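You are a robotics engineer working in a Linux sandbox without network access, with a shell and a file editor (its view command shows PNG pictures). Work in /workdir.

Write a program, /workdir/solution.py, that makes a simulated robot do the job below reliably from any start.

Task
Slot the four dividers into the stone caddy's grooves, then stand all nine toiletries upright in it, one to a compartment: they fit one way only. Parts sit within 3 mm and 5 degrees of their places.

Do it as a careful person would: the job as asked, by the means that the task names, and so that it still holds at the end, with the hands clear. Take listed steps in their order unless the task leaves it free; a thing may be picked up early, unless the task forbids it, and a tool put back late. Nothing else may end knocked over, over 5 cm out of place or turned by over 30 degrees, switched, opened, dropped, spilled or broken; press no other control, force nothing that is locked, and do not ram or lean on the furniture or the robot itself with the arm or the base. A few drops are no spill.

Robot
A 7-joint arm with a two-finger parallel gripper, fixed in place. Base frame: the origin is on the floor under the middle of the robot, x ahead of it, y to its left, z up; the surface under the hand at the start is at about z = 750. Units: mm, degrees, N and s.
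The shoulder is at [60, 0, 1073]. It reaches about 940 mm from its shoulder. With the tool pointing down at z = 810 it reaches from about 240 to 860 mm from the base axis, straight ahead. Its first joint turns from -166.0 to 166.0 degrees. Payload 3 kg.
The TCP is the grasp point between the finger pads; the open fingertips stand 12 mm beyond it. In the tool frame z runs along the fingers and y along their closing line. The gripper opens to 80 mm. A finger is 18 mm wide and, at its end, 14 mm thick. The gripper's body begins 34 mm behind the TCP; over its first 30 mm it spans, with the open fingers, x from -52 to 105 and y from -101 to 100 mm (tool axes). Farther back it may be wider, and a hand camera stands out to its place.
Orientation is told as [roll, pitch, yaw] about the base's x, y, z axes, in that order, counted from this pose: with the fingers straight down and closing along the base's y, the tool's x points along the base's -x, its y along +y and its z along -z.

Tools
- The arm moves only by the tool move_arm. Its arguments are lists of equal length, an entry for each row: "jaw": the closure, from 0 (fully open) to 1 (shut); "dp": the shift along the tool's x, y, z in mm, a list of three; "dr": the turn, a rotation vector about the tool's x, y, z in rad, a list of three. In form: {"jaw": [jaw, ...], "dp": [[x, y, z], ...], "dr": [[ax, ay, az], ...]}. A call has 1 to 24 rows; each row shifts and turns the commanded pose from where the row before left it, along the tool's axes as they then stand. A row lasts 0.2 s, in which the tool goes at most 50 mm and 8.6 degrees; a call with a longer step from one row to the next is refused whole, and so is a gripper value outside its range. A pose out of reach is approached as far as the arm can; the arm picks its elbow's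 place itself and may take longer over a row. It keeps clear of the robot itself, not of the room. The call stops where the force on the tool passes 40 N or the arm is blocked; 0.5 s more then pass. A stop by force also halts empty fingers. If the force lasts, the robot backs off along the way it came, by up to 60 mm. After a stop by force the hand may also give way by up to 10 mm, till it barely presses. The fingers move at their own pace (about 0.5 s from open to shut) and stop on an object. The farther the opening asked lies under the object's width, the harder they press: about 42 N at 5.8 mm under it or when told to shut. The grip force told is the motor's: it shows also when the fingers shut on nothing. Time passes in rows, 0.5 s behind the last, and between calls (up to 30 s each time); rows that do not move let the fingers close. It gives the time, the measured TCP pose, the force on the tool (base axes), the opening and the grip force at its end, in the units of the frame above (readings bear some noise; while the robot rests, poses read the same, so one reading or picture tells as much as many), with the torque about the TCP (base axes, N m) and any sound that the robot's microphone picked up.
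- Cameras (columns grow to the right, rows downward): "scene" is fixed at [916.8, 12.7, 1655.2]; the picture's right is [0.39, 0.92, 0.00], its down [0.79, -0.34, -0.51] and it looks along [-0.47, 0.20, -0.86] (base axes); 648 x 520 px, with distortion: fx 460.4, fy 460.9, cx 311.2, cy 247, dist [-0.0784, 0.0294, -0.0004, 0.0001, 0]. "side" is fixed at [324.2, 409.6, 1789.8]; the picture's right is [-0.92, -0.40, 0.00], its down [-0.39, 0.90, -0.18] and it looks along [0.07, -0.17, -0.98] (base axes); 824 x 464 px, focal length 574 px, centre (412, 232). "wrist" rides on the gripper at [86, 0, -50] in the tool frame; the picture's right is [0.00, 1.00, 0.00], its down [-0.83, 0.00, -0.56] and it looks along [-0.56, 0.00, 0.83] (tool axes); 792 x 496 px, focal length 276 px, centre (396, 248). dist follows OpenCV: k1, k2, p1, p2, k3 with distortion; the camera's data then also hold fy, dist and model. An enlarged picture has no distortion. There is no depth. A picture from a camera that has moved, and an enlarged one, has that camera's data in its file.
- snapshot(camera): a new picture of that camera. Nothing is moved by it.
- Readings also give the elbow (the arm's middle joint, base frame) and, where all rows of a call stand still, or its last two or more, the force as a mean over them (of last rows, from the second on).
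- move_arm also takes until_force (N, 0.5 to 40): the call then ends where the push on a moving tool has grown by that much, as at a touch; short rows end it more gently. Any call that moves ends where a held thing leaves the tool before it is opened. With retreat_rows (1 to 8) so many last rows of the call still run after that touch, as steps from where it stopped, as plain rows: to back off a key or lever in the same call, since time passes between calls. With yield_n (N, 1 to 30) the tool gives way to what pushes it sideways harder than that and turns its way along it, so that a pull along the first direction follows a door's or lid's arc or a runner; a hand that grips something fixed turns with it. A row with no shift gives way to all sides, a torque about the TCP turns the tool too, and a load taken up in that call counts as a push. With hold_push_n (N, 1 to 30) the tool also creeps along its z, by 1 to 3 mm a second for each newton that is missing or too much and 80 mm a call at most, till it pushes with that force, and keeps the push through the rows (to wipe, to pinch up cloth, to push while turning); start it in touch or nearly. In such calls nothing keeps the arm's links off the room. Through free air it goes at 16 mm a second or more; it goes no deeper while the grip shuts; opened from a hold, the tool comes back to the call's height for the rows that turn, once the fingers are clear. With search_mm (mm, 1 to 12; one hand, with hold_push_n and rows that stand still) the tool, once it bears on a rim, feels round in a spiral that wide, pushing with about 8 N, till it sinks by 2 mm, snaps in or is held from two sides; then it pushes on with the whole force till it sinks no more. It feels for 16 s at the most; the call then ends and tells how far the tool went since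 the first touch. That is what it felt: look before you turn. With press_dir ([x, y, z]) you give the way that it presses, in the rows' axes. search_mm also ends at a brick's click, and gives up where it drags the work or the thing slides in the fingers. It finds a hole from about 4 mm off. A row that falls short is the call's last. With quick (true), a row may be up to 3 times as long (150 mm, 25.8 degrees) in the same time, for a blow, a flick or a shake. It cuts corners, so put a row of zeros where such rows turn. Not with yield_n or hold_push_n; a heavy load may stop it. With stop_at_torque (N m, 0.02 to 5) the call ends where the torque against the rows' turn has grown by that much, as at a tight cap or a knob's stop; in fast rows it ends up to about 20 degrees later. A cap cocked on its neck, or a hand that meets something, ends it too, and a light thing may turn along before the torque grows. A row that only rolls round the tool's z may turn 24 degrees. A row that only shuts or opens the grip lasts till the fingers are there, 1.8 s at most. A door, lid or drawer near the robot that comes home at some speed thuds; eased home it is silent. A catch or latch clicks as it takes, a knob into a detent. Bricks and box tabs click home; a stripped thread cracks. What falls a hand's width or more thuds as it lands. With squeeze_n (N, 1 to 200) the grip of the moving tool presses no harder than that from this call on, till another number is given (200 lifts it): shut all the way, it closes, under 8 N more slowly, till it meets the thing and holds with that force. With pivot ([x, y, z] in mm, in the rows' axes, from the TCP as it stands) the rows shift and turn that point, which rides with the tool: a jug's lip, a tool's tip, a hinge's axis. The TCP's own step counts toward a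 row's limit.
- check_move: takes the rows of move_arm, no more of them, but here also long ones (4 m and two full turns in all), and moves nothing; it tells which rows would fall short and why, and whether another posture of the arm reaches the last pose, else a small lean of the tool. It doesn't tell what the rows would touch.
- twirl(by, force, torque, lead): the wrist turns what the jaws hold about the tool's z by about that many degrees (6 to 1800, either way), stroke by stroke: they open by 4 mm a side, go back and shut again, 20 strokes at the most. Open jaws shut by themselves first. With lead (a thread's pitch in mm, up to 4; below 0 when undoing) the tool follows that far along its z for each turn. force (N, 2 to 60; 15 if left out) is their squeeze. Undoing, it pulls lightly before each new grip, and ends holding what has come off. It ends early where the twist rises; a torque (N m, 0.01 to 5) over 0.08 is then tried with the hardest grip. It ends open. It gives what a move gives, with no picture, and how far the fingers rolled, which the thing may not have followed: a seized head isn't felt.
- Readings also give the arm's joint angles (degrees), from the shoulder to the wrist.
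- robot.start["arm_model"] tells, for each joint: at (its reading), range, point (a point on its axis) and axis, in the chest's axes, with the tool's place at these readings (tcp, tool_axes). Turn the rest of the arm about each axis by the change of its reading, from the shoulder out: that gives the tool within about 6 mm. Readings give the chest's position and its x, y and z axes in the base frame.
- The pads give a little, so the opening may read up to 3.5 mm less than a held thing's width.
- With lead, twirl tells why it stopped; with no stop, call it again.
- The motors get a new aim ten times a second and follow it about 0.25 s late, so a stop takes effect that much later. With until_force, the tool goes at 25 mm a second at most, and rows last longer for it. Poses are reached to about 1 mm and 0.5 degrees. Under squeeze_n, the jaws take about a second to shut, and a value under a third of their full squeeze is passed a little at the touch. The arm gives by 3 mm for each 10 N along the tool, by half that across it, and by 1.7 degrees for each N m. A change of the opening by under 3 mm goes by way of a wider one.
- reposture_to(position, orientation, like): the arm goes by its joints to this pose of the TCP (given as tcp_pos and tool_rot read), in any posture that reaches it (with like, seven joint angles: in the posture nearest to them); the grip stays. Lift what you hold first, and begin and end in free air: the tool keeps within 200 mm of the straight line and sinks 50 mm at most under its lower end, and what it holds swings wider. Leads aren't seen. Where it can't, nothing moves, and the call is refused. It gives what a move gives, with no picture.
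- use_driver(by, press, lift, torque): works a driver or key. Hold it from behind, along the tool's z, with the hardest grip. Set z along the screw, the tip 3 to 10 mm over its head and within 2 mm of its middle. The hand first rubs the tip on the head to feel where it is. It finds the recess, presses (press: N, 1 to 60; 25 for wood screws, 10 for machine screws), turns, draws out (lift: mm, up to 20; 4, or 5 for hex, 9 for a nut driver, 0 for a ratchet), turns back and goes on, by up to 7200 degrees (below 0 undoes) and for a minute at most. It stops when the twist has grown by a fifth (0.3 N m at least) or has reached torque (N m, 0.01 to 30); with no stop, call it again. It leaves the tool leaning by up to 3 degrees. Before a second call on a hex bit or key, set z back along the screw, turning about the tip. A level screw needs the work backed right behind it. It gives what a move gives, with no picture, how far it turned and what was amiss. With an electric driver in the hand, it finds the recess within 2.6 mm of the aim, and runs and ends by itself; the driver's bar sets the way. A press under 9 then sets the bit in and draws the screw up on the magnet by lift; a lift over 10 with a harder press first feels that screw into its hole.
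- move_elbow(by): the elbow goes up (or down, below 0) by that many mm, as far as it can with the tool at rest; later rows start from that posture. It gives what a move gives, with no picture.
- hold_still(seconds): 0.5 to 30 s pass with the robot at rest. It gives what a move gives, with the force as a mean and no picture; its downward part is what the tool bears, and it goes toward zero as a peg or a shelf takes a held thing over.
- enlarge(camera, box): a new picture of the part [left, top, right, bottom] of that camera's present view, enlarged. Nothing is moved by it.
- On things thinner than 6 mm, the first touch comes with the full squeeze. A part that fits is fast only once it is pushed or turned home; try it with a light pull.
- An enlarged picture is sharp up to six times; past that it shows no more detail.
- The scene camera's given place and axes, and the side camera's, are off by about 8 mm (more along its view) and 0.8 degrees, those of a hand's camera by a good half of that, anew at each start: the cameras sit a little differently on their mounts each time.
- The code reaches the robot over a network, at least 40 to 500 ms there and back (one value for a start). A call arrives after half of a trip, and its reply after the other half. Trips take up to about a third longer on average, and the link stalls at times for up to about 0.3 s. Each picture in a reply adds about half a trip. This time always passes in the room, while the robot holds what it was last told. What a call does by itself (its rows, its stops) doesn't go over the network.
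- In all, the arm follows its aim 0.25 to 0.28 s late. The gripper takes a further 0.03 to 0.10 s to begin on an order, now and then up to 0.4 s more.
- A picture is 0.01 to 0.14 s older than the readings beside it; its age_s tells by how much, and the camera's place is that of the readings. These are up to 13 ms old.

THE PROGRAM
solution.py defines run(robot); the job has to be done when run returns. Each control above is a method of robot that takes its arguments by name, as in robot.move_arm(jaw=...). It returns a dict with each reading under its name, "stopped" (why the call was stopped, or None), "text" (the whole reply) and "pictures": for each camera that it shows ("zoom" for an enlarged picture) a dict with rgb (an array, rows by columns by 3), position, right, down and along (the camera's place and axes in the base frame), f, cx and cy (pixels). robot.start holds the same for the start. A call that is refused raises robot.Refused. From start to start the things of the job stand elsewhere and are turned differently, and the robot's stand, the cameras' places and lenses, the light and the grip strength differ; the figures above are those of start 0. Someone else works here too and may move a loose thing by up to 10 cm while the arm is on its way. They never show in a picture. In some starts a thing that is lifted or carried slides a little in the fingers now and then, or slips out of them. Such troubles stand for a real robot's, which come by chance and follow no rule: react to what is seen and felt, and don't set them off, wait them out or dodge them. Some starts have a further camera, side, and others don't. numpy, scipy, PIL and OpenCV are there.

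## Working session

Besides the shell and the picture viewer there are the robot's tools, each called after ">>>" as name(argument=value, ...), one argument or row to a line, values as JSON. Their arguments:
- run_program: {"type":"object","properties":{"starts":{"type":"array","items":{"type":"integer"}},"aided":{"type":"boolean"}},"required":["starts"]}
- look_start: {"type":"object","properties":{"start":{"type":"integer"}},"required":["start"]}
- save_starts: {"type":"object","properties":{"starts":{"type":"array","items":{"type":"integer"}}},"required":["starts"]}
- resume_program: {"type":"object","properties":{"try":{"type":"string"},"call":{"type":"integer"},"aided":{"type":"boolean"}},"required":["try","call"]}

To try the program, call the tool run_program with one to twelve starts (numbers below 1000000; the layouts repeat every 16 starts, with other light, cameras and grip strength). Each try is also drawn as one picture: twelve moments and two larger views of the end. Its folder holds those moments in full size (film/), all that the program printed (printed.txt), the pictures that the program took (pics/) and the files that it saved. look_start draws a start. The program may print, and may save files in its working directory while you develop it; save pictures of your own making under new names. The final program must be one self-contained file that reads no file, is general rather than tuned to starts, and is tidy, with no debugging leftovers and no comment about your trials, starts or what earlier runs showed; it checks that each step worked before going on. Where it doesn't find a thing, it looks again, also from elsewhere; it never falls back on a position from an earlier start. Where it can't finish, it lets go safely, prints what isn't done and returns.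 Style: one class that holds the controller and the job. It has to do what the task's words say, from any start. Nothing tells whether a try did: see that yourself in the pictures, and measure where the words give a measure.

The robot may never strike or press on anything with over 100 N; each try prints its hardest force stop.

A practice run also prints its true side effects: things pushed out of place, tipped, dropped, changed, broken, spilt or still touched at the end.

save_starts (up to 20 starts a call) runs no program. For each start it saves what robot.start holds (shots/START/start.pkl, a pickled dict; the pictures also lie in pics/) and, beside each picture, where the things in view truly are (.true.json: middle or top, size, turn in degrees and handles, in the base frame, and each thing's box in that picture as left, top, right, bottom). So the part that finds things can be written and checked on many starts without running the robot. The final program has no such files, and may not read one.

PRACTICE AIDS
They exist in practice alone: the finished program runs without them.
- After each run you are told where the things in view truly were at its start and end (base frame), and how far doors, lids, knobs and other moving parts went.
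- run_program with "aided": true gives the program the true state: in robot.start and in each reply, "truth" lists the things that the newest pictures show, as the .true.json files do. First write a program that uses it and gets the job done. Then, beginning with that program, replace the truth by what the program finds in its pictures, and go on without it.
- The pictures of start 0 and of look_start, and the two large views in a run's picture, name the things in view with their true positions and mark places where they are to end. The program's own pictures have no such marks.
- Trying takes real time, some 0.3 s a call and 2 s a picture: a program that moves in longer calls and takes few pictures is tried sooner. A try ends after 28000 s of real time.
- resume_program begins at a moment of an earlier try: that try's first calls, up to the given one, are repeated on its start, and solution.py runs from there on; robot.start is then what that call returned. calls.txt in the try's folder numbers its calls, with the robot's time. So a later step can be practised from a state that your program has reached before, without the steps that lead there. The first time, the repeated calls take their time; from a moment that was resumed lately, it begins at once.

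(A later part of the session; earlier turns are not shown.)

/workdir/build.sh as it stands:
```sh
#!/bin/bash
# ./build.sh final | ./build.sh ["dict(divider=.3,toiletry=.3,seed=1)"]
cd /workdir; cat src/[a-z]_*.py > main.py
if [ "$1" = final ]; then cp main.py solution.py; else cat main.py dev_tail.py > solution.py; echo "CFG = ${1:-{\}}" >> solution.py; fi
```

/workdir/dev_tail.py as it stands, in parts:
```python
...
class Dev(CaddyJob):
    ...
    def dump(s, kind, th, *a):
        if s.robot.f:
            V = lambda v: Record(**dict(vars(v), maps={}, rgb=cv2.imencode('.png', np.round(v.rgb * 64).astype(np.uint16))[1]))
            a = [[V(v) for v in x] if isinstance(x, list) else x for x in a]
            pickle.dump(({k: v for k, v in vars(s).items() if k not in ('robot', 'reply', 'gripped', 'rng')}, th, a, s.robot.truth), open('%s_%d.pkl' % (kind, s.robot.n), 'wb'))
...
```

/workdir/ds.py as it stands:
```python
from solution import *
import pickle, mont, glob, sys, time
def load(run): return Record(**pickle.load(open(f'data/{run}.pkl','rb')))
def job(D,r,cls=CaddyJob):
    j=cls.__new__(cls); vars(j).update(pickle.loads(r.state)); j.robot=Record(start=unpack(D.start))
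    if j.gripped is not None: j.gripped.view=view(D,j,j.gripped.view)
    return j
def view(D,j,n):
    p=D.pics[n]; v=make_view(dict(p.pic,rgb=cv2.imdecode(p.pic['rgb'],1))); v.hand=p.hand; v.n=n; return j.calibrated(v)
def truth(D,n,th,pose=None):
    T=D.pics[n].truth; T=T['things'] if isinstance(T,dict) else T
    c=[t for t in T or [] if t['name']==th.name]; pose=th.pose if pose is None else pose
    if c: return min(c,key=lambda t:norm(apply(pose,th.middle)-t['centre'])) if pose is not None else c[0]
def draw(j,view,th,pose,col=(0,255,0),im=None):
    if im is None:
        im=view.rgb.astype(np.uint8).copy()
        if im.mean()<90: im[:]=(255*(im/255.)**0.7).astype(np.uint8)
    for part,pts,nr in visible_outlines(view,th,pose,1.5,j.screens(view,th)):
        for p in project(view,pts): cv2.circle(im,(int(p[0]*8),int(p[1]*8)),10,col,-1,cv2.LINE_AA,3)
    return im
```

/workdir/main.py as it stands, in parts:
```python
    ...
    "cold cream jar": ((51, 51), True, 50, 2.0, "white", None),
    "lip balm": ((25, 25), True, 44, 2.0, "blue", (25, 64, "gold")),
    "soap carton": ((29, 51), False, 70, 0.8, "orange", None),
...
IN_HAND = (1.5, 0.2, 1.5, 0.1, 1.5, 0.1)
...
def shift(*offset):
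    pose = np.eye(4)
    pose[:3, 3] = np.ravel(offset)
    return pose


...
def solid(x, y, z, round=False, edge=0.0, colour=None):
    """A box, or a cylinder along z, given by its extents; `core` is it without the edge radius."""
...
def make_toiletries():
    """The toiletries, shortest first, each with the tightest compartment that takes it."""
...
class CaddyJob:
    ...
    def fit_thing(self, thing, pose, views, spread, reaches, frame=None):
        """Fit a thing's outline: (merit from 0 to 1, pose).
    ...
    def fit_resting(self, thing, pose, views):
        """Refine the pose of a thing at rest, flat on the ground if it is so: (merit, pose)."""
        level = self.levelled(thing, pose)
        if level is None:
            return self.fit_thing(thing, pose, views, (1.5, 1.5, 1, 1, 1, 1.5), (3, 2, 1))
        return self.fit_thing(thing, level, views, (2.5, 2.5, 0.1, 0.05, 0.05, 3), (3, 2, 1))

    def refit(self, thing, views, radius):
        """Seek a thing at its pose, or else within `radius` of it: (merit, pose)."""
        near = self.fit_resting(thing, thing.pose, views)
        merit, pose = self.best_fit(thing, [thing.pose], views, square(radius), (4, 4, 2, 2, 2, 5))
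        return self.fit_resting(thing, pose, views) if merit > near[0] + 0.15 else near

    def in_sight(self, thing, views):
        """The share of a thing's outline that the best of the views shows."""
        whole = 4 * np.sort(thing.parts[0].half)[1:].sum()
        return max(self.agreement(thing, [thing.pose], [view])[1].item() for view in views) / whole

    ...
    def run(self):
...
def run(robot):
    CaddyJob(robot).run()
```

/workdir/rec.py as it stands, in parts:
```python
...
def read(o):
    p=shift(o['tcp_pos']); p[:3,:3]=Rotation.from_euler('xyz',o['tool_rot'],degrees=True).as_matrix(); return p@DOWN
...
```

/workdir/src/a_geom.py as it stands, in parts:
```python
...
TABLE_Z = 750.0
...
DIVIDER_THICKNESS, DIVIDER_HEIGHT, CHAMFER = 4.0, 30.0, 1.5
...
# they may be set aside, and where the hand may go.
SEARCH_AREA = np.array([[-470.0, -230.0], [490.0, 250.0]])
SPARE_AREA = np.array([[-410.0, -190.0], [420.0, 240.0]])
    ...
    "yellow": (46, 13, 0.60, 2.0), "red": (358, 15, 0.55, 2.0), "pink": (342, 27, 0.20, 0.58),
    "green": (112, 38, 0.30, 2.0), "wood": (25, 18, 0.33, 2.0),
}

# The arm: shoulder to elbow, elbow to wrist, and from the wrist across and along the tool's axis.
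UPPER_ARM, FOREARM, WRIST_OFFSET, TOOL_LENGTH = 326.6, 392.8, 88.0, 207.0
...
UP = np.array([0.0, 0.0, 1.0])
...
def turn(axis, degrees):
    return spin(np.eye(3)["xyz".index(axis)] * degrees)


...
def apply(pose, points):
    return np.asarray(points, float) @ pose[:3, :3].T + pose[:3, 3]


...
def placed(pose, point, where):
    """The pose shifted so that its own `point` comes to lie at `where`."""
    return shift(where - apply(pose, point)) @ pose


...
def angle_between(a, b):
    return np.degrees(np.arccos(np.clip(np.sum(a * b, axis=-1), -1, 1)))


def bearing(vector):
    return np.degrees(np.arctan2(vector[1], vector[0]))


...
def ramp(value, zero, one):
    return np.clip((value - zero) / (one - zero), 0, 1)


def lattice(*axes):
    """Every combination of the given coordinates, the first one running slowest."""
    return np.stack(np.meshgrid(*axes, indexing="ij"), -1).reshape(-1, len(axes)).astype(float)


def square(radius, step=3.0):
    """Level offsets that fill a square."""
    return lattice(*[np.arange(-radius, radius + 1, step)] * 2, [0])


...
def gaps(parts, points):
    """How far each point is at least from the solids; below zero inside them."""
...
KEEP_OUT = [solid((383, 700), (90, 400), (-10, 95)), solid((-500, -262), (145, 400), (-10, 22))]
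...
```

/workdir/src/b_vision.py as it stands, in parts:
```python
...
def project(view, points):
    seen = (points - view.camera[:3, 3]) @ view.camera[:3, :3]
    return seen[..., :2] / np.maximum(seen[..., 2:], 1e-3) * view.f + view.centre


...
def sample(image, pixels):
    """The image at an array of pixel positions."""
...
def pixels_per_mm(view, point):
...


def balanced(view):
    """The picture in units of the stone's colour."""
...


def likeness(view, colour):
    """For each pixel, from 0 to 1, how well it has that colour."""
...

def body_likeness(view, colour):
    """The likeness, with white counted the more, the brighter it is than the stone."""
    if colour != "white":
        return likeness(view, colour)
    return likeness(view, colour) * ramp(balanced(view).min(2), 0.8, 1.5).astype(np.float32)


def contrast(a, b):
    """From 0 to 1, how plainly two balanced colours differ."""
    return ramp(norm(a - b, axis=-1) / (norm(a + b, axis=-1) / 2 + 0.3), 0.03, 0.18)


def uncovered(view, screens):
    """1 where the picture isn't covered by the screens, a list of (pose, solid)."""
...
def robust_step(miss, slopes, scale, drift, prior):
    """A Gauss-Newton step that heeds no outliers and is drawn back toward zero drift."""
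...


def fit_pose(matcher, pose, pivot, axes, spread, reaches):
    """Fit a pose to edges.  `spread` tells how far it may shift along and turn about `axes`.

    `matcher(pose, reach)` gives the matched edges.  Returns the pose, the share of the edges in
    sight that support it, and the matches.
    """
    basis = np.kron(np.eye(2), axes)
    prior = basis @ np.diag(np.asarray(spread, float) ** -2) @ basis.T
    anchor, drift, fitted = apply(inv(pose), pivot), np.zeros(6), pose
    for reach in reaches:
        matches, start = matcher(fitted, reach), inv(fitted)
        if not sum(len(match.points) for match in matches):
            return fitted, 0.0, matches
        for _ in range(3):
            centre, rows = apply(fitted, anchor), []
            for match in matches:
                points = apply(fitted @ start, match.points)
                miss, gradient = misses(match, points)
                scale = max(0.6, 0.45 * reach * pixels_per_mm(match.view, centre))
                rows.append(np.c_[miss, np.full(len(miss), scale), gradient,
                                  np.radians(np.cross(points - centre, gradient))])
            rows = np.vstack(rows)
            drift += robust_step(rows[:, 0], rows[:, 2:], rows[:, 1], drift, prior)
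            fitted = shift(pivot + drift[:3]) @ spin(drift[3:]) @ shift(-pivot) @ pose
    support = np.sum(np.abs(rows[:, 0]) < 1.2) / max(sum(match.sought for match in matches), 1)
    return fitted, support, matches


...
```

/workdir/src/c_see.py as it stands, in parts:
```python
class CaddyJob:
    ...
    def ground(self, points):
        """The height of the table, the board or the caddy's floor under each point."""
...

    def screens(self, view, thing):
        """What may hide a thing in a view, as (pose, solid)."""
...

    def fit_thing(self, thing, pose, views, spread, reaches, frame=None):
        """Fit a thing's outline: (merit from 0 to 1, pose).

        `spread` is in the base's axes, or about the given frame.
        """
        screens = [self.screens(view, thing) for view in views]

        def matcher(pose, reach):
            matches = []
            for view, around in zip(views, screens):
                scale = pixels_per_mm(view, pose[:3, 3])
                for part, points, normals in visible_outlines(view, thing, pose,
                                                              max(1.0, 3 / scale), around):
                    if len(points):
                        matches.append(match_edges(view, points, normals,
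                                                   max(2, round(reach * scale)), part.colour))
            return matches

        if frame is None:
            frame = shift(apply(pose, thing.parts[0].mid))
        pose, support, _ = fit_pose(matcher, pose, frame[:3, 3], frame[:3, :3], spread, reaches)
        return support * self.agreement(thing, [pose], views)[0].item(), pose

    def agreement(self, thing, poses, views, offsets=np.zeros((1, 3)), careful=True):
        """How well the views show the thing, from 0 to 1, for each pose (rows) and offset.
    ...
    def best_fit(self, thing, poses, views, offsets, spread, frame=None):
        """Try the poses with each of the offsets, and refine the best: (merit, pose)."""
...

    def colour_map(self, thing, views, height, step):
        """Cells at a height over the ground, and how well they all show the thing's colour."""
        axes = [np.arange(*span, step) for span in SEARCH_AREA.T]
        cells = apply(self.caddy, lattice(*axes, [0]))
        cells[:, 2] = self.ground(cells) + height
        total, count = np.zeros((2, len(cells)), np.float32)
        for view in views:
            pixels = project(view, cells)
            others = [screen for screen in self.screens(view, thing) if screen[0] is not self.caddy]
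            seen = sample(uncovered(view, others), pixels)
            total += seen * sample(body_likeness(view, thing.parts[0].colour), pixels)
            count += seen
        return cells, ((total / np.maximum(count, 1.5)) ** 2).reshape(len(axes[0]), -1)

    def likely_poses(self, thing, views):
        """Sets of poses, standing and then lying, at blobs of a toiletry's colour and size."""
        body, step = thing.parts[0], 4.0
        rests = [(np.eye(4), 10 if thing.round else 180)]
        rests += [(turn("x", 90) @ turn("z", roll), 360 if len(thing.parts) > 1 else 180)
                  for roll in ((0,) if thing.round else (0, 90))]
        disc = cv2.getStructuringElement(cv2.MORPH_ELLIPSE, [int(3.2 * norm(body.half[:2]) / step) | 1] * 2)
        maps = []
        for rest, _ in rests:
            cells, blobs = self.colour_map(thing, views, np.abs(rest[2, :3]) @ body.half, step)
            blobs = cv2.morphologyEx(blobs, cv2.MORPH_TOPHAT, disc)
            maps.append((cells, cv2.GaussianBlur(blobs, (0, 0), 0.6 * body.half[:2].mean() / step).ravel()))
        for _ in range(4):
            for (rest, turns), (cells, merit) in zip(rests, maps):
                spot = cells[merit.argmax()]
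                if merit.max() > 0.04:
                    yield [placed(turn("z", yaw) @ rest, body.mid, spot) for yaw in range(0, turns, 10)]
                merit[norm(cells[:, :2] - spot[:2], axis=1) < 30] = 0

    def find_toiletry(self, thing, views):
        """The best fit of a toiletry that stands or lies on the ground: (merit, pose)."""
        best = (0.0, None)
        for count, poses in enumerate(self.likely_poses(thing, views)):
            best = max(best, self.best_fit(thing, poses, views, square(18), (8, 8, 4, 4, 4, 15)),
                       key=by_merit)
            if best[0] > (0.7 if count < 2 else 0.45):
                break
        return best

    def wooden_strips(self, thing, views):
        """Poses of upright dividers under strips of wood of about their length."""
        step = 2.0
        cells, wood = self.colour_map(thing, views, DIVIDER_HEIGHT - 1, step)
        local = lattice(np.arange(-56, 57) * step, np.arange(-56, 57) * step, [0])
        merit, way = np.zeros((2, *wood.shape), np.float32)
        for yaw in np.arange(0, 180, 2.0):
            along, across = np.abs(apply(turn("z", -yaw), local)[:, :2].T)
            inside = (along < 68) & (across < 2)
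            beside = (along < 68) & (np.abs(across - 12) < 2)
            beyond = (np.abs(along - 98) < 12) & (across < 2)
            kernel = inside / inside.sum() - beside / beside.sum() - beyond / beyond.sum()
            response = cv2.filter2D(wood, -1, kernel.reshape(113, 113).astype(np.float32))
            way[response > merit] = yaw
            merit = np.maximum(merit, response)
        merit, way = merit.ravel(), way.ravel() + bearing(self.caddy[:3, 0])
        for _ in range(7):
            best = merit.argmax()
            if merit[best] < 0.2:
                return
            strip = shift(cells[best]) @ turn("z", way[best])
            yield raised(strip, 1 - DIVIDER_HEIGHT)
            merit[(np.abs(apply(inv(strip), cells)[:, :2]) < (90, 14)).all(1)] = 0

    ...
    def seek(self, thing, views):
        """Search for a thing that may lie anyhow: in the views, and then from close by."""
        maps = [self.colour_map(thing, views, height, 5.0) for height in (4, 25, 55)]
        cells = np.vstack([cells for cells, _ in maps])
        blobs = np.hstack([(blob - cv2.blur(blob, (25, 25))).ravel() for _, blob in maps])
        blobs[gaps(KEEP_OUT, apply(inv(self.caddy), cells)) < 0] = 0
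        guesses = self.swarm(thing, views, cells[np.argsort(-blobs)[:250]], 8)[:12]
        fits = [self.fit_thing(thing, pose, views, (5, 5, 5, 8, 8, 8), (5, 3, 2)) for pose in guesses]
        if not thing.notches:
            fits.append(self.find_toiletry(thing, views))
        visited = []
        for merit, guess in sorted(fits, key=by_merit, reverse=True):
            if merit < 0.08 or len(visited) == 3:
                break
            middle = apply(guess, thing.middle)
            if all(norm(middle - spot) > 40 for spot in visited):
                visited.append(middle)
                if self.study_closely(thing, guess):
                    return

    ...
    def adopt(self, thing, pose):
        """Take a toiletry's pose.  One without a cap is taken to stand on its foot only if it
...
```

View /workdir/v/a.png

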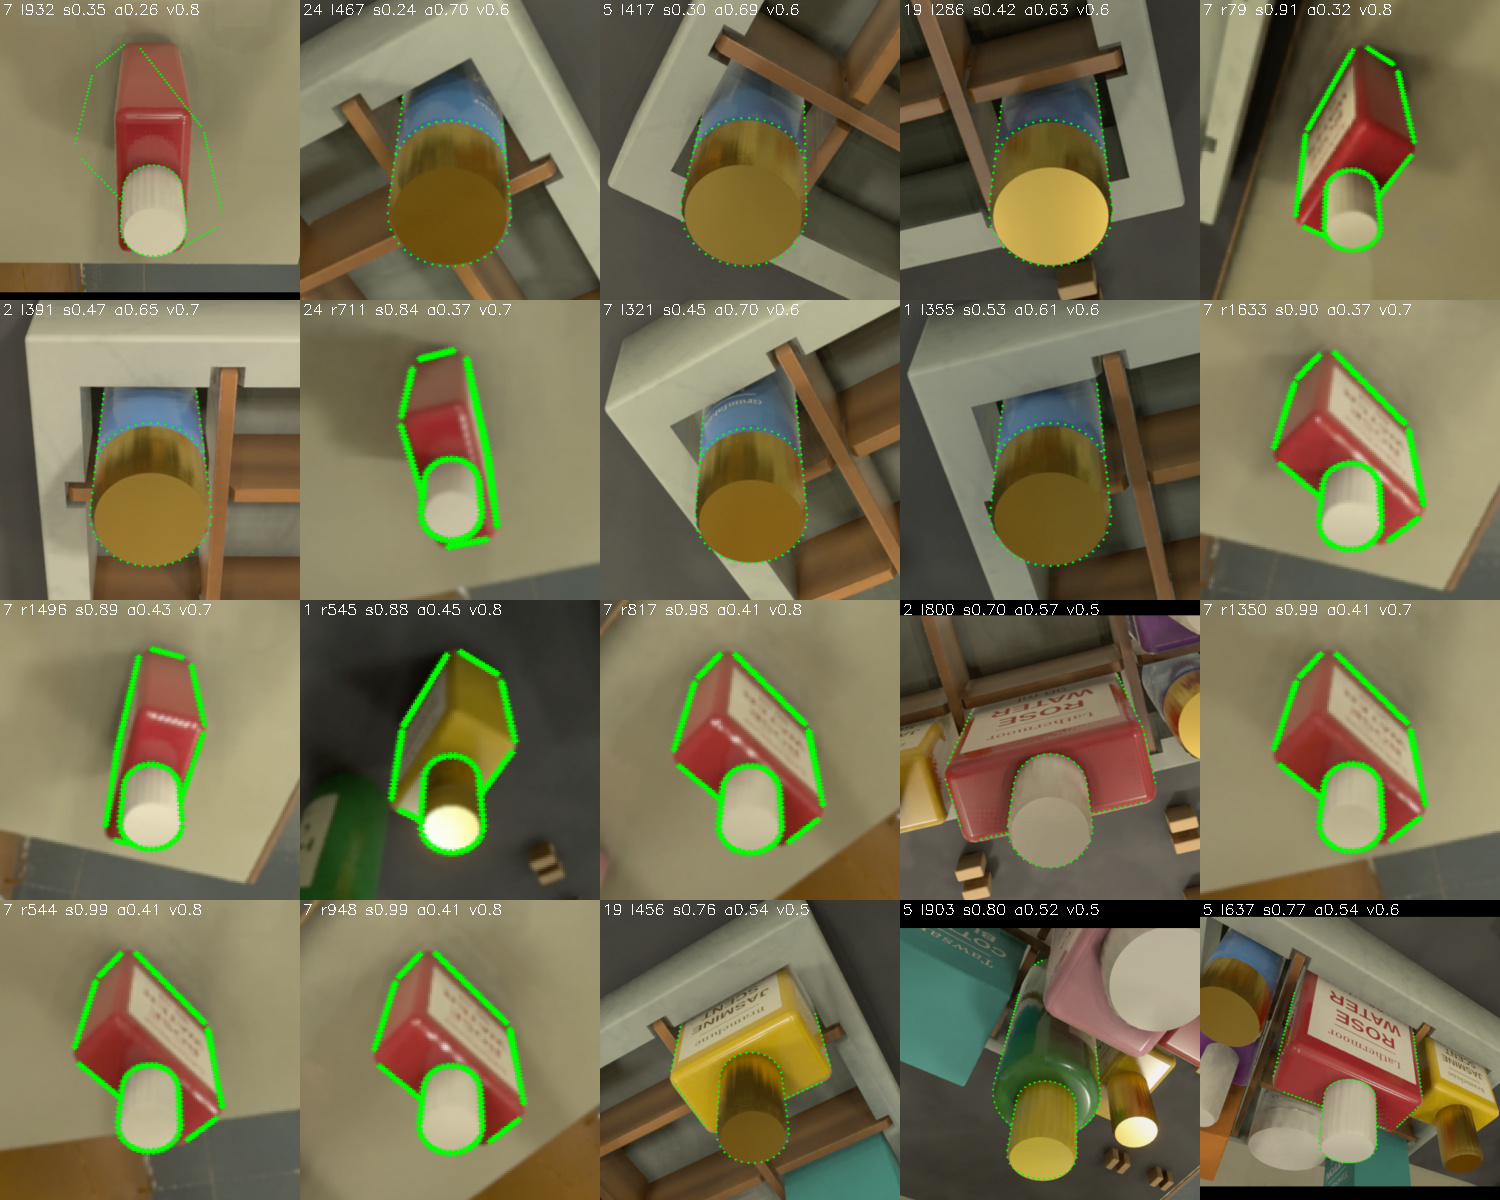

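```bash
cd /workdir; cp -r src src_v2; python - <<'E'
import re
def sub(f,a,b,n=1):
    s=open(f).read(); assert s.count(a)>=1,(f,a); 
    assert n!=1 or s.count(a)==1,(f,a,s.count(a)); open(f,'w').write(s.replace(a,b))
B,C='src/b_vision.py','src/c_see.py'
sub(B,'''def body_likeness(view, colour):
    """The likeness, with white counted the more, the brighter it is than the stone."""
    if colour != "white":
        return likeness(view, colour)
    return likeness(view, colour) * ramp(balanced(view).min(2), 0.8, 1.5).astype(np.float32)
''','''def body_likeness(view, colour):
    """The likeness with the holes filled that labels leave in it.  White counts the more, the
    brighter it is than the stone."""
    plain = likeness(view, colour)
    if colour == "white":
        return plain * ramp(balanced(view).min(2), 0.8, 1.5).astype(np.float32)
    if colour not in LABELLED:
        return plain
    size = int(LABEL_SIZE * view.f / (view.camera[2, 3] - TABLE_Z - 50)) | 1
    return cv2.morphologyEx(plain, cv2.MORPH_CLOSE, np.ones((size, size), np.uint8))
''')
sub('src/a_geom.py','''"wood": (25, 18, 0.33, 2.0),
}
''','''"wood": (25, 18, 0.33, 2.0),
}
LABELLED, LABEL_SIZE = ("red", "green", "yellow", "pink"), 45.0     # bodies with a paper label
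''')
sub(B,'''                scale = max(0.6, 0.45 * reach * pixels_per_mm(match.view, centre))
                rows.append(np.c_[miss, np.full(len(miss), scale), gradient,
                                  np.radians(np.cross(points - centre, gradient))])
            rows = np.vstack(rows)
            drift += robust_step(rows[:, 0], rows[:, 2:], rows[:, 1], drift, prior)
''','''                zoom = np.full(len(miss), pixels_per_mm(match.view, centre))
                rows.append(np.c_[miss, zoom, gradient,
                                  np.radians(np.cross(points - centre, gradient))])
            rows = np.vstack(rows)
            miss, zoom = rows[:, :2].T
            scale = np.maximum(0.6, 0.45 * reach * zoom)
            drift += robust_step(miss, rows[:, 2:], scale, drift, prior)
''')
sub(B,'''    support = np.sum(np.abs(rows[:, 0]) < 1.2) / max(sum(match.sought for match in matches), 1)
    return fitted, support, matches''','''    supported = np.sum(np.abs(miss) < np.maximum(1.2, 0.3 * zoom))
    return fitted, supported / max(sum(match.sought for match in matches), 1), matches''')
sub(C,'''        return support * self.agreement(thing, [pose], views)[0].item(), pose
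''','''        agreement = self.agreement(thing, [pose], views)[0].item()
        return support * np.sqrt(agreement) * self.plausible(thing, pose), pose

    def plausible(self, thing, pose):
        """From 0 to 1: a thing can't be sunk into the ground or be off the table."""
        points = apply(pose, thing.skin)
        middle = apply(inv(self.caddy) @ pose, thing.middle)[:2]
        on_table = (middle > SEARCH_AREA[0]).all() and (middle < SEARCH_AREA[1]).all()
        return on_table * ramp(np.percentile(self.ground(points) - points[:, 2], 95), 10, 4)
''')
sub('src/a_geom.py','SEARCH_AREA = np.array([[-470.0, -230.0], [490.0, 250.0]])','SEARCH_AREA = np.array([[-462.0, -202.0], [490.0, 270.0]])')
sub(C,'''    def colour_map(self, thing, views, height, step):
        """Cells at a height over the ground, and how well they all show the thing's colour."""
        axes = [np.arange(*span, step) for span in SEARCH_AREA.T]
        cells = apply(self.caddy, lattice(*axes, [0]))
        cells[:, 2] = self.ground(cells) + height
        total, count = np.zeros((2, len(cells)), np.float32)
        for view in views:
            pixels = project(view, cells)
            others = [screen for screen in self.screens(view, thing) if screen[0] is not self.caddy]
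            seen = sample(uncovered(view, others), pixels)
            total += seen * sample(body_likeness(view, thing.parts[0].colour), pixels)
            count += seen
        return cells, ((total / np.maximum(count, 1.5)) ** 2).reshape(len(axes[0]), -1)
''','''    def colour_map(self, thing, views, heights, step):
        """Columns of the given heights over the ground: their middles, a map of how well all views
        show the thing's colour there, and which of them are in the work area."""
        axes = [np.arange(low - 40, high + 40, step) for low, high in SEARCH_AREA.T]
        local = lattice(*axes, [0])
        within = ((local[:, :2] > SEARCH_AREA[0]) & (local[:, :2] < SEARCH_AREA[1])).all(1)
        cells = apply(self.caddy, local)
        cells[:, 2] = self.ground(cells)
        columns = cells + np.reshape(heights, (-1, 1, 1)) * UP
        total, count = np.zeros((2, len(cells)), np.float32)
        for view in views:
            pixels = project(view, columns)
            others = [screen for screen in self.screens(view, thing) if screen[0] is not self.caddy]
            seen = sample(uncovered(view, others), pixels)
            total += (seen * sample(body_likeness(view, thing.parts[0].colour), pixels)).mean(0)
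            count += seen.mean(0)
        colour = ((total / np.maximum(count, 1.5)) ** 2).reshape(len(axes[0]), -1)
        return columns.mean(0), colour, within & (gaps(KEEP_OUT, local) > 8)
''')
sub(C,'''            cells, blobs = self.colour_map(thing, views, np.abs(rest[2, :3]) @ body.half, step)
            blobs = cv2.morphologyEx(blobs, cv2.MORPH_TOPHAT, disc)
            maps.append((cells, cv2.GaussianBlur(blobs, (0, 0), 0.6 * body.half[:2].mean() / step).ravel()))
        for _ in range(4):
            for (rest, turns), (cells, merit) in zip(rests, maps):
                spot = cells[merit.argmax()]
                if merit.max() > 0.04:
                    yield [placed(turn("z", yaw) @ rest, body.mid, spot) for yaw in range(0, turns, 10)]
                merit[norm(cells[:, :2] - spot[:2], axis=1) < 30] = 0
''','''            heights = np.abs(rest[2, :3]) @ body.half * np.array([0.1, 1, 1.9])
            cells, blobs, within = self.colour_map(thing, views, heights, step)
            blobs = cv2.GaussianBlur(cv2.morphologyEx(blobs, cv2.MORPH_TOPHAT, disc), (0, 0),
                                     0.6 * body.half[:2].mean() / step)
            maps.append((cells, blobs.ravel() * within))
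        for _ in range(5):
            for (rest, turns), (cells, merit) in zip(rests, maps):
                spot = cells[merit.argmax()]
                if merit.max() > 0.04:
                    yield [placed(turn("z", yaw) @ rest, body.mid, spot)
                           for yaw in range(0, turns, 10)]
                merit[norm(cells[:, :2] - spot[:2], axis=1) < 30] = 0
''')
sub(C,"            if best[0] > (0.7 if count < 2 else 0.45):","            if best[0] > (0.8 if count < 2 else 0.68):")
sub(C,"cells, wood = self.colour_map(thing, views, DIVIDER_HEIGHT - 1, step)","cells, wood, within = self.colour_map(thing, views, DIVIDER_HEIGHT - 1, step)")
sub(C,"merit, way = merit.ravel(), way.ravel() + bearing(self.caddy[:3, 0])","merit, way = merit.ravel() * within, way.ravel() + bearing(self.caddy[:3, 0])")
sub(C,'''        cells = np.vstack([cells for cells, _ in maps])
        blobs = np.hstack([(blob - cv2.blur(blob, (25, 25))).ravel() for _, blob in maps])
        blobs[gaps(KEEP_OUT, apply(inv(self.caddy), cells)) < 0] = 0
''','''        cells = np.vstack([cells for cells, _, _ in maps])
        blobs = np.hstack([(blob - cv2.blur(blob, (25, 25))).ravel() * within
                           for _, blob, within in maps])
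''')
E
cat > ed.py <<'E'
A,B,C,D,E=['src/%s.py'%n for n in ('a_geom','b_vision','c_see','d_plan','e_job')]
def sub(f,a,b,n=1):
    s=open(f).read(); assert s.count(a)==n,(f,a,s.count(a)); open(f,'w').write(s.replace(a,b))
def cut(f,a,b,new):
    "replace from a up to (not including) b"
    s=open(f).read(); assert s.count(a)==1,(f,a,s.count(a)); i=s.index(a); k=s.index(b,i+1) if b else len(s); open(f,'w').write(s[:i]+new+s[k:])
E
./build.sh; cat > t_stat.py <<'E'
from ds import *
part=int(sys.argv[1]); out=[]
for f in sorted(glob.glob('data/ov/*'))[part::2]:
    s=pickle.load(open(f,'rb')); j=job(s,s); views=[view(s,j,n) for n in s.order[:3]]; line=[]; t0=time.time()
    for th in reversed(j.toiletries):
        t=s.T[th.name]; best=(0,None); first=None
        for count,poses in enumerate(j.likely_poses(th,views)):
            if count>8 and best[0]>.6: break
            m,p=j.best_fit(th,poses,views,square(18),(8,8,4,4,4,15))
            a=j.agreement(th,[p],views)[0].item(); e=norm(apply(p,th.middle)-t['centre']); tilt=angle_between(p[:3,2],UP)
            ok=e<3.5 and abs(min(tilt,180-tilt)-min(t['tilt'],180-t['tilt']))<10
            out.append((s.run,th.name,count,m,a,e,ok,p)); 
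            if ok and first is None: first=count
            if m>best[0]: best=(m,p,ok)
        if best[0]>0.5: j.adopt(th,best[1])
        line.append('%s %.2f%s@%s'%(th.name[:4],best[0],'' if best[2] else ' WRONG',first))
    print(s.run[9:],' '.join(line),flush=True)
pickle.dump(out,open('/tmp/stat%d.pkl'%part,'wb'))
E
cat > t_b.py <<'E'
import pickle,numpy as np,collections
o=pickle.load(open('/tmp/stat0.pkl','rb'))+pickle.load(open('/tmp/stat1.pkl','rb'))
for n in dict.fromkeys(x[1] for x in o):
    F=sorted([x for x in o if x[1]==n and x[5]>30],key=lambda x:-x[3])[:3]; N=sorted([x for x in o if x[1]==n and x[5]<=30 and not x[6]],key=lambda x:-x[3])[:3]
    f=lambda L:' '.join('%.2f(%s,%.0f)'%(x[3],x[0][9:],x[5]) for x in L)
    print(n[:5],'far',f(F),'| near',f(N))
E
export OMP_NUM_THREADS=1 OPENBLAS_NUM_THREADS=1; time (timeout 550 python t_stat.py 0 > /tmp/s0.txt 2>&1 & timeout 550 python t_stat.py 1 > /tmp/s1.txt 2>&1; wait); cat /tmp/s0.txt /tmp/s1.txt; python t_b.py
```

```text
7 hair 0.92@0 talc 0.72@0 rose 0.55@0 scen 0.78@0 nail 0.77@0 cott 0.89@2 soap 0.94@0 lip  0.74@0 cold 0.77@0
19 hair 0.55@0 talc 0.83@0 rose 0.73@0 scen 0.72@0 nail 0.85@0 cott 0.94@0 soap 0.89@0 lip  0.72@0 cold 0.96@0
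20 hair 0.81@0 talc 0.84@0 rose 0.76@0 scen 0.72@0 nail 0.81@0 cott 0.91@0 soap 0.96@0 lip  0.76@0 cold 0.94@0
5 hair 0.74@0 talc 0.78@0 rose 0.69@0 scen 0.72@0 nail 0.73@0 cott 0.92@0 soap 0.89@0 lip  0.90@1 cold 0.87@0
33 hair 0.94@0 talc 0.82@0 rose 0.61@1 scen 0.79@0 nail 0.89@0 cott 0.93@0 soap 0.95@0 lip  0.84@0 cold 0.80@0
35 hair 0.59@0 talc 0.83@0 rose 0.74@0 scen 0.76@0 nail 0.81@0 cott 0.96@0 soap 0.92@0 lip  0.76@0 cold 0.97@0
37 hair 0.74@0 talc 0.77@0 rose 0.66@0 scen 0.67@0 nail 0.66@0 cott 0.93@0 soap 0.90@0 lip  0.91@1 cold 0.67@0
39 hair 0.90@0 talc 0.69@0 rose 0.51@0 scen 0.78@0 nail 0.68@0 cott 0.87@2 soap 0.93@0 lip  0.74@0 cold 0.80@0
41 hair 0.68@0 talc 0.77@0 rose 0.82@0 scen 0.81@0 nail 0.57@0 cott 0.92@0 soap 0.95@0 lip  0.83@1 cold 0.87@0
43 hair 0.85@1 talc 0.85@0 rose 0.72@0 scen 0.75@0 nail 0.76@0 cott 0.90@0 soap 0.89@0 lip  0.76@0 cold 0.97@0
1 hair 0.92@0 talc 0.83@0 rose 0.56@1 scen 0.77@0 nail 0.88@0 cott 0.90@0 soap 0.98@0 lip  0.85@0 cold 0.73@0
2 hair 0.75@0 talc 0.81@0 rose 0.77@0 scen 0.75@0 nail 0.82@0 cott 0.93@0 soap 0.92@0 lip  0.71@0 cold 0.89@0
24 hair 0.64@0 talc 0.74@0 rose 0.44@10 scen 0.81@0 nail 0.83@0 cott 0.92@0 soap 0.85@0 lip  0.55@0 cold 0.96@0
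32 hair 0.84@0 talc 0.85@0 rose 0.73@0 scen 0.74@0 nail 0.81@0 cott 0.94@0 soap 0.93@0 lip  0.72@0 cold 0.93@0
34 hair 0.85@0 talc 0.85@0 rose 0.78@0 scen 0.75@0 nail 0.84@0 cott 0.96@0 soap 0.91@0 lip  0.82@0 cold 0.83@0
36 hair 0.77@0 talc 0.73@0 rose 0.78@0 scen 0.70@0 nail 0.81@0 cott 0.92@0 soap 0.94@0 lip  0.77@0 cold 0.93@0
38 hair 0.74@0 talc 0.80@0 rose 0.62@0 scen 0.71@2 nail 0.85@0 cott 0.92@0 soap 0.92@0 lip  0.84@0 cold 0.96@0
40 hair 0.77@0 talc 0.83@0 rose 0.48@1 scen 0.83@0 nail 0.83@0 cott 0.94@0 soap 0.90@0 lip  0.64@0 cold 0.92@0
42 hair 0.75@0 talc 0.85@0 rose 0.77@0 scen 0.78@0 nail 0.79@0 cott 0.88@0 soap 0.90@0 lip  0.69@0 cold 0.93@0
hair  far 0.32(32,59) 0.31(38,60) 0.31(42,59) | near 0.65(34,6) 0.51(36,4) 0.51(42,5)
talc  far 0.43(43,55) 0.41(42,40) 0.41(42,40) | near 0.50(42,4) 0.48(34,5) 0.43(43,10)
rose  far 0.42(41,35) 0.42(41,35) 0.41(32,35) | near 0.78(41,4) 0.78(41,4) 0.46(34,4)
scent far 0.38(42,32) 0.38(42,32) 0.38(37,35) | near 0.42(36,14) 0.40(40,5) 0.39(19,9)
nail  far 0.55(7,33) 0.54(7,33) 0.50(43,30) | near 0.75(32,5) 0.51(34,6) 0.45(24,6)
cotto far 0.34(7,36) 0.30(39,35) 0.23(43,33) | near 0.53(39,27) 0.51(7,26) 0.48(20,6)
soap  far 0.39(1,31) 0.26(7,35) 0.22(33,33) | near 0.59(24,5) 0.50(40,14) 0.50(40,14)
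lip b far 0.43(37,39) 0.43(5,36) 0.35(7,30) | near 0.64(5,11) 0.53(37,27) 0.51(37,7)
cold  far 0.26(39,56) 0.25(24,233) 0.20(39,55) | near 0.60(32,1) 0.59(34,1) 0.59(34,1)
real	2m10.739s
user	4m6.205s
sys	0m0.232s
```

```bash
cd /workdir; cat > t_a.py <<'E'
from ds import *
import collections
rng=np.random.default_rng(0); T=collections.defaultdict(list); F=collections.defaultdict(list); part=int(sys.argv[1])
for f in sorted(glob.glob('data/cl/*'))[part::2]:
    for r in pickle.load(open(f,'rb')):
        if r.err>4: continue
        j=job(r,r); th=j.things[r.k]; th.pose=r.pose; v=view(r,j,r.n); rad=12 if r.kind=='review' else 3
        m,p=j.refit(th,[v],rad); T[th.name[:5]+r.kind[0]].append((round(float(m),2),r.run[9:],r.n))
        if r.kind=='review':
            for d in (20,40,70):
                th.pose=shift(apply(turn('z',rng.uniform(0,360)),(d,0,0)))@r.pose; s=j.in_sight(th,[v])
                m,p=j.refit(th,[v],rad); e=norm((p-r.pose)[:3,3]); mv=norm((p-th.pose)[:3,3])
                if e>4: F[th.name[:5]].append((round(float(m),2),d,int(e),int(mv)))
pickle.dump((dict(T),dict(F)),open('/tmp/cl%d.pkl'%part,'wb'))
E
export OMP_NUM_THREADS=1 OPENBLAS_NUM_THREADS=1; time (timeout 550 python t_a.py 0 & timeout 550 python t_a.py 1; wait); python - <<'E'
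import pickle
(a,b),(c,d)=[pickle.load(open('/tmp/cl%d.pkl'%i,'rb')) for i in (0,1)]
for k in sorted({*a,*c}): print(k,sorted(a.get(k,[])+c.get(k,[]))[:4])
for k in sorted({*b,*d}): print('F',k,sorted(b.get(k,[])+d.get(k,[]))[::-1][:5])
E
```

```text
cold l [(0.85, '5', 320), (0.86, '1', 313), (0.87, '19', 243), (0.88, '2', 317)]
cold r [(0.95, '7', 240), (0.96, '1', 273), (0.96, '19', 203), (0.96, '2', 257)]
cottol [(0.88, '24', 364), (0.92, '24', 562), (0.94, '5', 509), (0.95, '1', 441)]
cottor [(0.93, '7', 423), (0.96, '24', 521), (0.97, '1', 401), (0.97, '19', 330)]
hair l [(0.57, '5', 903), (0.62, '24', 867), (0.66, '19', 614), (0.67, '1', 793)]
hair r [(0.64, '19', 574), (0.69, '5', 681), (0.7, '24', 827), (0.74, '7', 1716)]
lip bl [(0.31, '24', 467), (0.32, '5', 417), (0.5, '1', 355), (0.5, '2', 391)]
lip br [(0.61, '24', 427), (0.63, '2', 319), (0.66, '24', 367), (0.73, '24', 305)]
long l [(0.6, '5', 113), (0.68, '5', 71), (0.94, '19', 72), (0.94, '20', 122)]
long r [(0.67, '24', 67), (0.68, '5', 30), (0.68, '5', 73), (0.69, '7', 36)]
nail l [(0.69, '7', 502), (0.7, '24', 605), (0.71, '1', 500), (0.72, '19', 414)]
nail r [(0.72, '7', 463), (0.8, '1', 156), (0.83, '1', 502), (0.84, '1', 473)]
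rose l [(0.18, '7', 932), (0.57, '5', 637), (0.58, '1', 666), (0.58, '2', 800)]
rose r [(0.51, '24', 711), (0.51, '7', 79), (0.55, '7', 1633), (0.58, '7', 1496)]
scentl [(0.59, '19', 456), (0.64, '24', 647), (0.64, '7', 542), (0.65, '2', 758)]
scentr [(0.59, '1', 545), (0.66, '19', 416), (0.67, '2', 591), (0.68, '2', 619)]
shortl [(0.83, '5', 232), (0.85, '1', 271), (0.88, '7', 196), (0.88, '7', 237)]
shortr [(0.75, '24', 221), (0.76, '24', 179), (0.77, '7', 157), (0.8, '2', 147)]
soap l [(0.89, '19', 328), (0.89, '5', 467), (0.92, '7', 361), (0.93, '1', 399)]
soap r [(0.86, '24', 478), (0.89, '2', 393), (0.93, '1', 358), (0.96, '19', 288)]
talc l [(0.61, '24', 825), (0.73, '5', 679), (0.75, '1', 752), (0.75, '2', 844)]
talc r [(0.83, '24', 785), (0.85, '1', 36), (0.87, '1', 711), (0.87, '5', 158)]
F cold  [(0.45, 20, 4, 16), (0.24, 20, 5, 15), (0.13, 20, 19, 0), (0.06, 40, 40, 0), (0.04, 40, 39, 1)]
F cotto [(0.52, 20, 18, 17), (0.44, 20, 5, 14), (0.33, 20, 5, 15), (0.3, 40, 43, 14), (0.21, 20, 7, 13)]
F hair  [(0.7, 20, 5, 19), (0.28, 20, 5, 14), (0.2, 20, 13, 11), (0.19, 40, 41, 1), (0.17, 40, 30, 10)]
F lip b [(0.46, 20, 9, 17), (0.28, 20, 7, 17), (0.21, 40, 26, 14), (0.1, 70, 69, 0), (0.1, 40, 38, 1)]
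F long  [(0.96, 20, 35, 15), (0.95, 40, 38, 10), (0.79, 20, 8, 12), (0.77, 40, 42, 17), (0.76, 20, 35, 15)]
F nail  [(0.43, 20, 9, 13), (0.43, 20, 5, 14), (0.36, 20, 10, 15), (0.29, 20, 14, 18), (0.25, 40, 24, 16)]
F rose  [(0.56, 20, 9, 11), (0.3, 40, 33, 13), (0.3, 20, 4, 19), (0.29, 20, 26, 14), (0.27, 20, 21, 1)]
F scent [(0.43, 20, 10, 11), (0.24, 20, 6, 14), (0.24, 20, 5, 14), (0.22, 20, 6, 16), (0.22, 20, 4, 17)]
F short [(0.97, 70, 62, 12), (0.94, 70, 83, 13), (0.94, 40, 50, 20), (0.93, 40, 49, 14), (0.9, 20, 40, 20)]
F soap  [(0.33, 20, 5, 14), (0.32, 20, 7, 16), (0.21, 20, 19, 0), (0.2, 40, 37, 14), (0.18, 40, 28, 11)]
F talc  [(0.57, 20, 7, 12), (0.31, 20, 11, 17), (0.27, 20, 5, 15), (0.26, 20, 16, 11), (0.12, 40, 40, 0)]
real	0m11.744s
user	0m22.061s
sys	0m0.172s
```

```bash
cd /workdir; cat > t_a.py <<'E'
from ds import *
R=[r for f in sorted(glob.glob('data/cl/*')) for r in pickle.load(open(f,'rb')) if r.err<4 and r.k==5]
J=[]
for r in R:
    j=job(r,r); J.append((r,j,view(r,j,r.n)))
print([t.name for t in j.things][5],len(R))
for bd,cd,top,ce,h in ((25,25,64,1.2,44),(24,25,64,1.2,44),(25,25,63,1.2,44),(24,24,64,1.2,44),(25,25,64,2,44),(25,25,64,1.2,42),(25,25,64,1.2,46),(25,25,64,.5,44),(25,25,64,.1,44),(25,25,64,1.2,45),(25,25,64,1.2,43)):
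    M=[]
    for r,j,v in J:
        th=j.things[5]; th.parts=[solid((-bd/2,bd/2),(-bd/2,bd/2),(0,h),True,2,'blue'),solid((-cd/2,cd/2),(-cd/2,cd/2),(h,top),True,ce,'gold')]
        M.append(j.fit_resting(th,r.pose,[v])[0])
    print(bd,cd,top,ce,h,np.round(M,2).tolist(),'%.2f'%np.mean(M))
E
python t_a.py
```

```text
lip balm 19
25 25 64 1.2 44 [0.75, 0.55, 0.78, 0.5, 0.76, 0.56, 0.63, 0.86, 0.5, 0.73, 0.66, 0.79, 0.61, 0.8, 0.59, 0.37, 0.77, 0.74, 0.33] 0.65
24 25 64 1.2 44 [0.7, 0.41, 0.7, 0.38, 0.82, 0.39, 0.49, 0.61, 0.31, 0.66, 0.53, 0.64, 0.57, 0.48, 0.31, 0.4, 0.79, 0.74, 0.3] 0.54
25 25 63 1.2 44 [0.81, 0.73, 0.85, 0.71, 0.78, 0.68, 0.61, 0.84, 0.62, 0.65, 0.7, 0.82, 0.7, 0.69, 0.76, 0.57, 0.89, 0.85, 0.68] 0.73
24 24 64 1.2 44 [0.86, 0.47, 0.84, 0.39, 0.83, 0.41, 0.59, 0.82, 0.39, 0.8, 0.5, 0.6, 0.76, 0.51, 0.44, 0.55, 0.83, 0.87, 0.52] 0.63
25 25 64 2 44 [0.86, 0.72, 0.85, 0.69, 0.76, 0.65, 0.65, 0.84, 0.66, 0.76, 0.68, 0.78, 0.69, 0.8, 0.81, 0.56, 0.88, 0.85, 0.65] 0.74
25 25 64 1.2 42 [0.67, 0.55, 0.66, 0.52, 0.64, 0.49, 0.53, 0.62, 0.5, 0.6, 0.68, 0.74, 0.54, 0.73, 0.32, 0.36, 0.76, 0.67, 0.27] 0.57
25 25 64 1.2 46 [0.84, 0.74, 0.84, 0.67, 0.78, 0.69, 0.62, 0.82, 0.64, 0.78, 0.81, 0.9, 0.72, 0.89, 0.8, 0.58, 0.88, 0.82, 0.66] 0.76
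25 25 64 0.5 44 [0.6, 0.64, 0.65, 0.46, 0.74, 0.43, 0.57, 0.6, 0.58, 0.48, 0.66, 0.79, 0.6, 0.78, 0.55, 0.27, 0.75, 0.66, 0.45] 0.59
25 25 64 0.1 44 [0.52, 0.46, 0.66, 0.37, 0.7, 0.51, 0.48, 0.5, 0.56, 0.44, 0.65, 0.78, 0.58, 0.79, 0.54, 0.25, 0.74, 0.6, 0.42] 0.56
25 25 64 1.2 45 [0.8, 0.68, 0.81, 0.68, 0.79, 0.7, 0.61, 0.86, 0.64, 0.66, 0.8, 0.88, 0.63, 0.78, 0.76, 0.52, 0.87, 0.84, 0.59] 0.73
25 25 64 1.2 43 [0.66, 0.61, 0.76, 0.52, 0.69, 0.46, 0.51, 0.64, 0.58, 0.59, 0.68, 0.77, 0.56, 0.77, 0.53, 0.21, 0.74, 0.72, 0.26] 0.59
```

```bash
cd /workdir; python - <<'E'
from ed import *
sub(A,'((25, 25), True, 44, 2.0','((25, 25), True, 46, 2.0')
E
./build.sh; cat > mkho.py <<'E'
from ds import *
import os
os.makedirs('data/ho',exist_ok=True)
for run in sys.argv[1:]:
    D=load(run); R=[]
    for r in D.hold:
        st=pickle.loads(r.state); g=st['gripped'].view
        r.run=run; r.ns=r.pics; r.pics={n:D.pics[n] for n in r.ns+[g]}; r.start=D.start if not R else R[0].start; R.append(r)
    pickle.dump(R[:20] if run[:3]=='012' else R,open('data/ho/%s.pkl'%run,'wb'))
E
python mkho.py 012_start7 013_start{1,2,5,19,20,24}; cat > t_hold.py <<'E'
from ds import *
def cases(part=None):
    F=sorted(glob.glob('data/ho/*'))
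    for f in F if part is None else F[part::2]:
        for r in pickle.load(open(f,'rb')):
            j=job(r,r); th=j.held; g=j.gripped; n=r.ns[0]; j.tool=r.pics[n].tool
            if th.name=='lip balm': th.parts=make_toiletries()[1].parts
            a,b=truth(r,g.view.n,th,g.tool@g.hold),truth(r,n,th,j.tool@g.hold)
            if a is None or b is None: continue
            r.slide=apply(inv(j.tool),b['centre'])-apply(inv(g.tool),a['centre']); r.dt=b['tilt']-angle_between((j.tool@g.hold)[:3,2],UP)
            if th.notches and th.name[0]=='s': r.dt=180-b['tilt']-angle_between((j.tool@g.hold)[:3,2],UP)
            r.true=b; yield r,j,th,g,view(r,j,n)
if __name__=='__main__':
    U=[]
    for r,j,th,g,v in cases():
        tool=j.tool; j.tool=g.tool; m0,p0=j.fit_thing(th,g.tool@g.hold,[g.view],IN_HAND,(3,2,1,.6),g.tool); j.tool=tool
        m1,p1=j.fit_thing(th,tool@g.hold,[v],IN_HAND,(3,2,1,.6),tool); e=inv(tool)@p1@inv(inv(g.tool)@p0)
        sl=norm(apply(e@g.hold,th.skin)-apply(g.hold,th.skin),axis=1).max()
        if norm(r.slide)>2.2 or abs(r.dt)>2.5 or m1<0.88*m0 or m0<.5 or sl>1.3: print(r.run[9:],r.n,th.name[:5],'slide',r.slide,'dt %.0f'%r.dt,'m %.2f %.2f ratio %.2f local %.1f'%(m0,m1,m1/m0,sl))
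        else: U.append(m1/m0)
    print(len(U),np.percentile(U,[0,10,50,90]).round(2).tolist())
E
python t_hold.py
```

```text
7 92 rose  slide [ 0.8 -0.  -0. ] dt -0 m 0.11 0.11 ratio 0.92 local 3.5
7 210 short slide [0.8 0.3 0.3] dt -0 m 0.87 0.73 ratio 0.85 local 0.7
7 252 cold  slide [0.1 1.  0.4] dt -0 m 0.56 0.85 ratio 1.53 local 2.1
7 475 nail  slide [ 0.3  0.1 -0.3] dt -0 m 0.73 0.82 ratio 1.11 local 1.8
7 557 rose  slide [-0.2  0.2 -0.3] dt 1 m 0.02 0.09 ratio 5.34 local 1.8
7 604 rose  slide [-0.3  0.6  0.2] dt -0 m 0.02 0.06 ratio 3.78 local 1.8
7 650 rose  slide [-0.1  0.8 -0.6] dt -0 m 0.02 0.06 ratio 3.68 local 2.7
7 653 rose  slide [-0.3  0.8 -0.5] dt -0 m 0.02 0.03 ratio 1.92 local 2.4
7 697 rose  slide [ 0.8  0.2 -0.1] dt -0 m 0.08 0.13 ratio 1.69 local 1.6
7 743 rose  slide [ 0.6 -0.  -0.5] dt 0 m 0.08 0.12 ratio 1.45 local 2.8
7 787 rose  slide [ 0.3  0.5 -0.6] dt -0 m 0.08 0.11 ratio 1.40 local 0.6
1 85 long  slide [-0.5 -0.2 -0.1] dt -0 m 0.85 0.88 ratio 1.03 local 1.5
1 127 long  slide [ 0.4 -0.2  0.5] dt -0 m 0.75 0.83 ratio 1.10 local 1.9
1 200 short slide [-0.   0.3  0.4] dt -0 m 0.81 0.83 ratio 1.02 local 3.0
1 486 nail  slide [-2.2 -0.2 -0.1] dt -0 m 0.84 0.82 ratio 0.98 local 1.5
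1 766 hair  slide [ 0.2 -0.1  0.6] dt -0 m 0.77 0.67 ratio 0.87 local 0.2
19 172 short slide [-0.1 -0.2  0. ] dt -0 m 0.90 0.75 ratio 0.83 local 0.3
19 385 nail  slide [ 0.1 -0.4  0.1] dt 1 m 0.90 0.80 ratio 0.88 local 1.6
2 159 short slide [0.2 0.2 0.2] dt -0 m 0.70 0.67 ratio 0.95 local 1.4
2 229 short slide [-1.  -0.9  4.1] dt 4 m 0.85 0.65 ratio 0.76 local 6.6
2 532 scent slide [-30.7   0.5  12.5] dt 34 m 0.88 0.06 ratio 0.07 local 1.7
2 631 scent slide [-23.9   0.7   9.6] dt 35 m 0.70 0.04 ratio 0.05 local 2.7
2 634 scent slide [-24.2   0.8  10. ] dt -34 m 0.70 0.06 ratio 0.08 local 9.3
2 636 scent slide [-24.3   0.2   9.7] dt 34 m 0.70 0.01 ratio 0.01 local 0.9
2 701 scent slide [-1.7 -0.   0.1] dt -0 m 0.92 0.89 ratio 0.97 local 1.3
2 773 rose  slide [ 0.4  0.3 -0.3] dt -0 m 0.58 0.51 ratio 0.89 local 1.7
2 858 hair  slide [-0.  -0.3 -0.6] dt -0 m 0.80 0.74 ratio 0.92 local 1.3
20 92 long  slide [-0.5  0.5  0.6] dt -0 m 0.68 0.80 ratio 1.18 local 1.6
24 80 long  slide [ 0.3 -1.1  0.1] dt -0 m 0.72 0.83 ratio 1.15 local 1.7
24 149 long  slide [0.3 0.3 0. ] dt -0 m 0.84 0.80 ratio 0.95 local 1.4
24 191 short slide [0.1 0.4 0. ] dt -0 m 0.69 0.84 ratio 1.21 local 1.8
24 233 short slide [-0.2  0.4  0.6] dt -0 m 0.81 0.64 ratio 0.78 local 1.2
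24 839 hair  slide [ 0.2  0.  -0.1] dt -0 m 0.72 0.56 ratio 0.78 local 0.3
5 336 lip b slide [15.6  0.1 35.1] dt -80 m 0.78 0.03 ratio 0.04 local 1.6
5 340 lip b slide [19.1  1.9 33.8] dt -86 m 0.78 0.04 ratio 0.06 local 2.5
5 693 hair  slide [ 0.7 -0.4 -0.2] dt -0 m 0.62 0.43 ratio 0.69 local 5.1
5 721 hair  slide [-1.1 -0.5 -0. ] dt -0 m 0.75 0.58 ratio 0.78 local 0.5
5 751 hair  slide [-0.  -0.3 11.3] dt 1 m 0.85 0.48 ratio 0.57 local 1.4
5 793 hair  slide [ 1.1  0.9 11.7] dt 0 m 0.85 0.45 ratio 0.53 local 1.3
5 834 hair  slide [-1.4 -0.2 11.6] dt -1 m 0.85 0.43 ratio 0.51 local 1.6
5 836 hair  slide [-1.1  0.5 11.9] dt -0 m 0.85 0.49 ratio 0.58 local 5.3
5 838 hair  slide [-1.1 -0.  11.2] dt 1 m 0.85 0.50 ratio 0.59 local 3.7
5 841 hair  slide [-0.9  0.1 11.4] dt -1 m 0.85 0.64 ratio 0.76 local 5.4
5 875 hair  slide [ 0.9 -0.6  0.2] dt -0 m 0.77 0.62 ratio 0.80 local 0.1
73 [0.9, 0.94, 1.0, 1.12]
```

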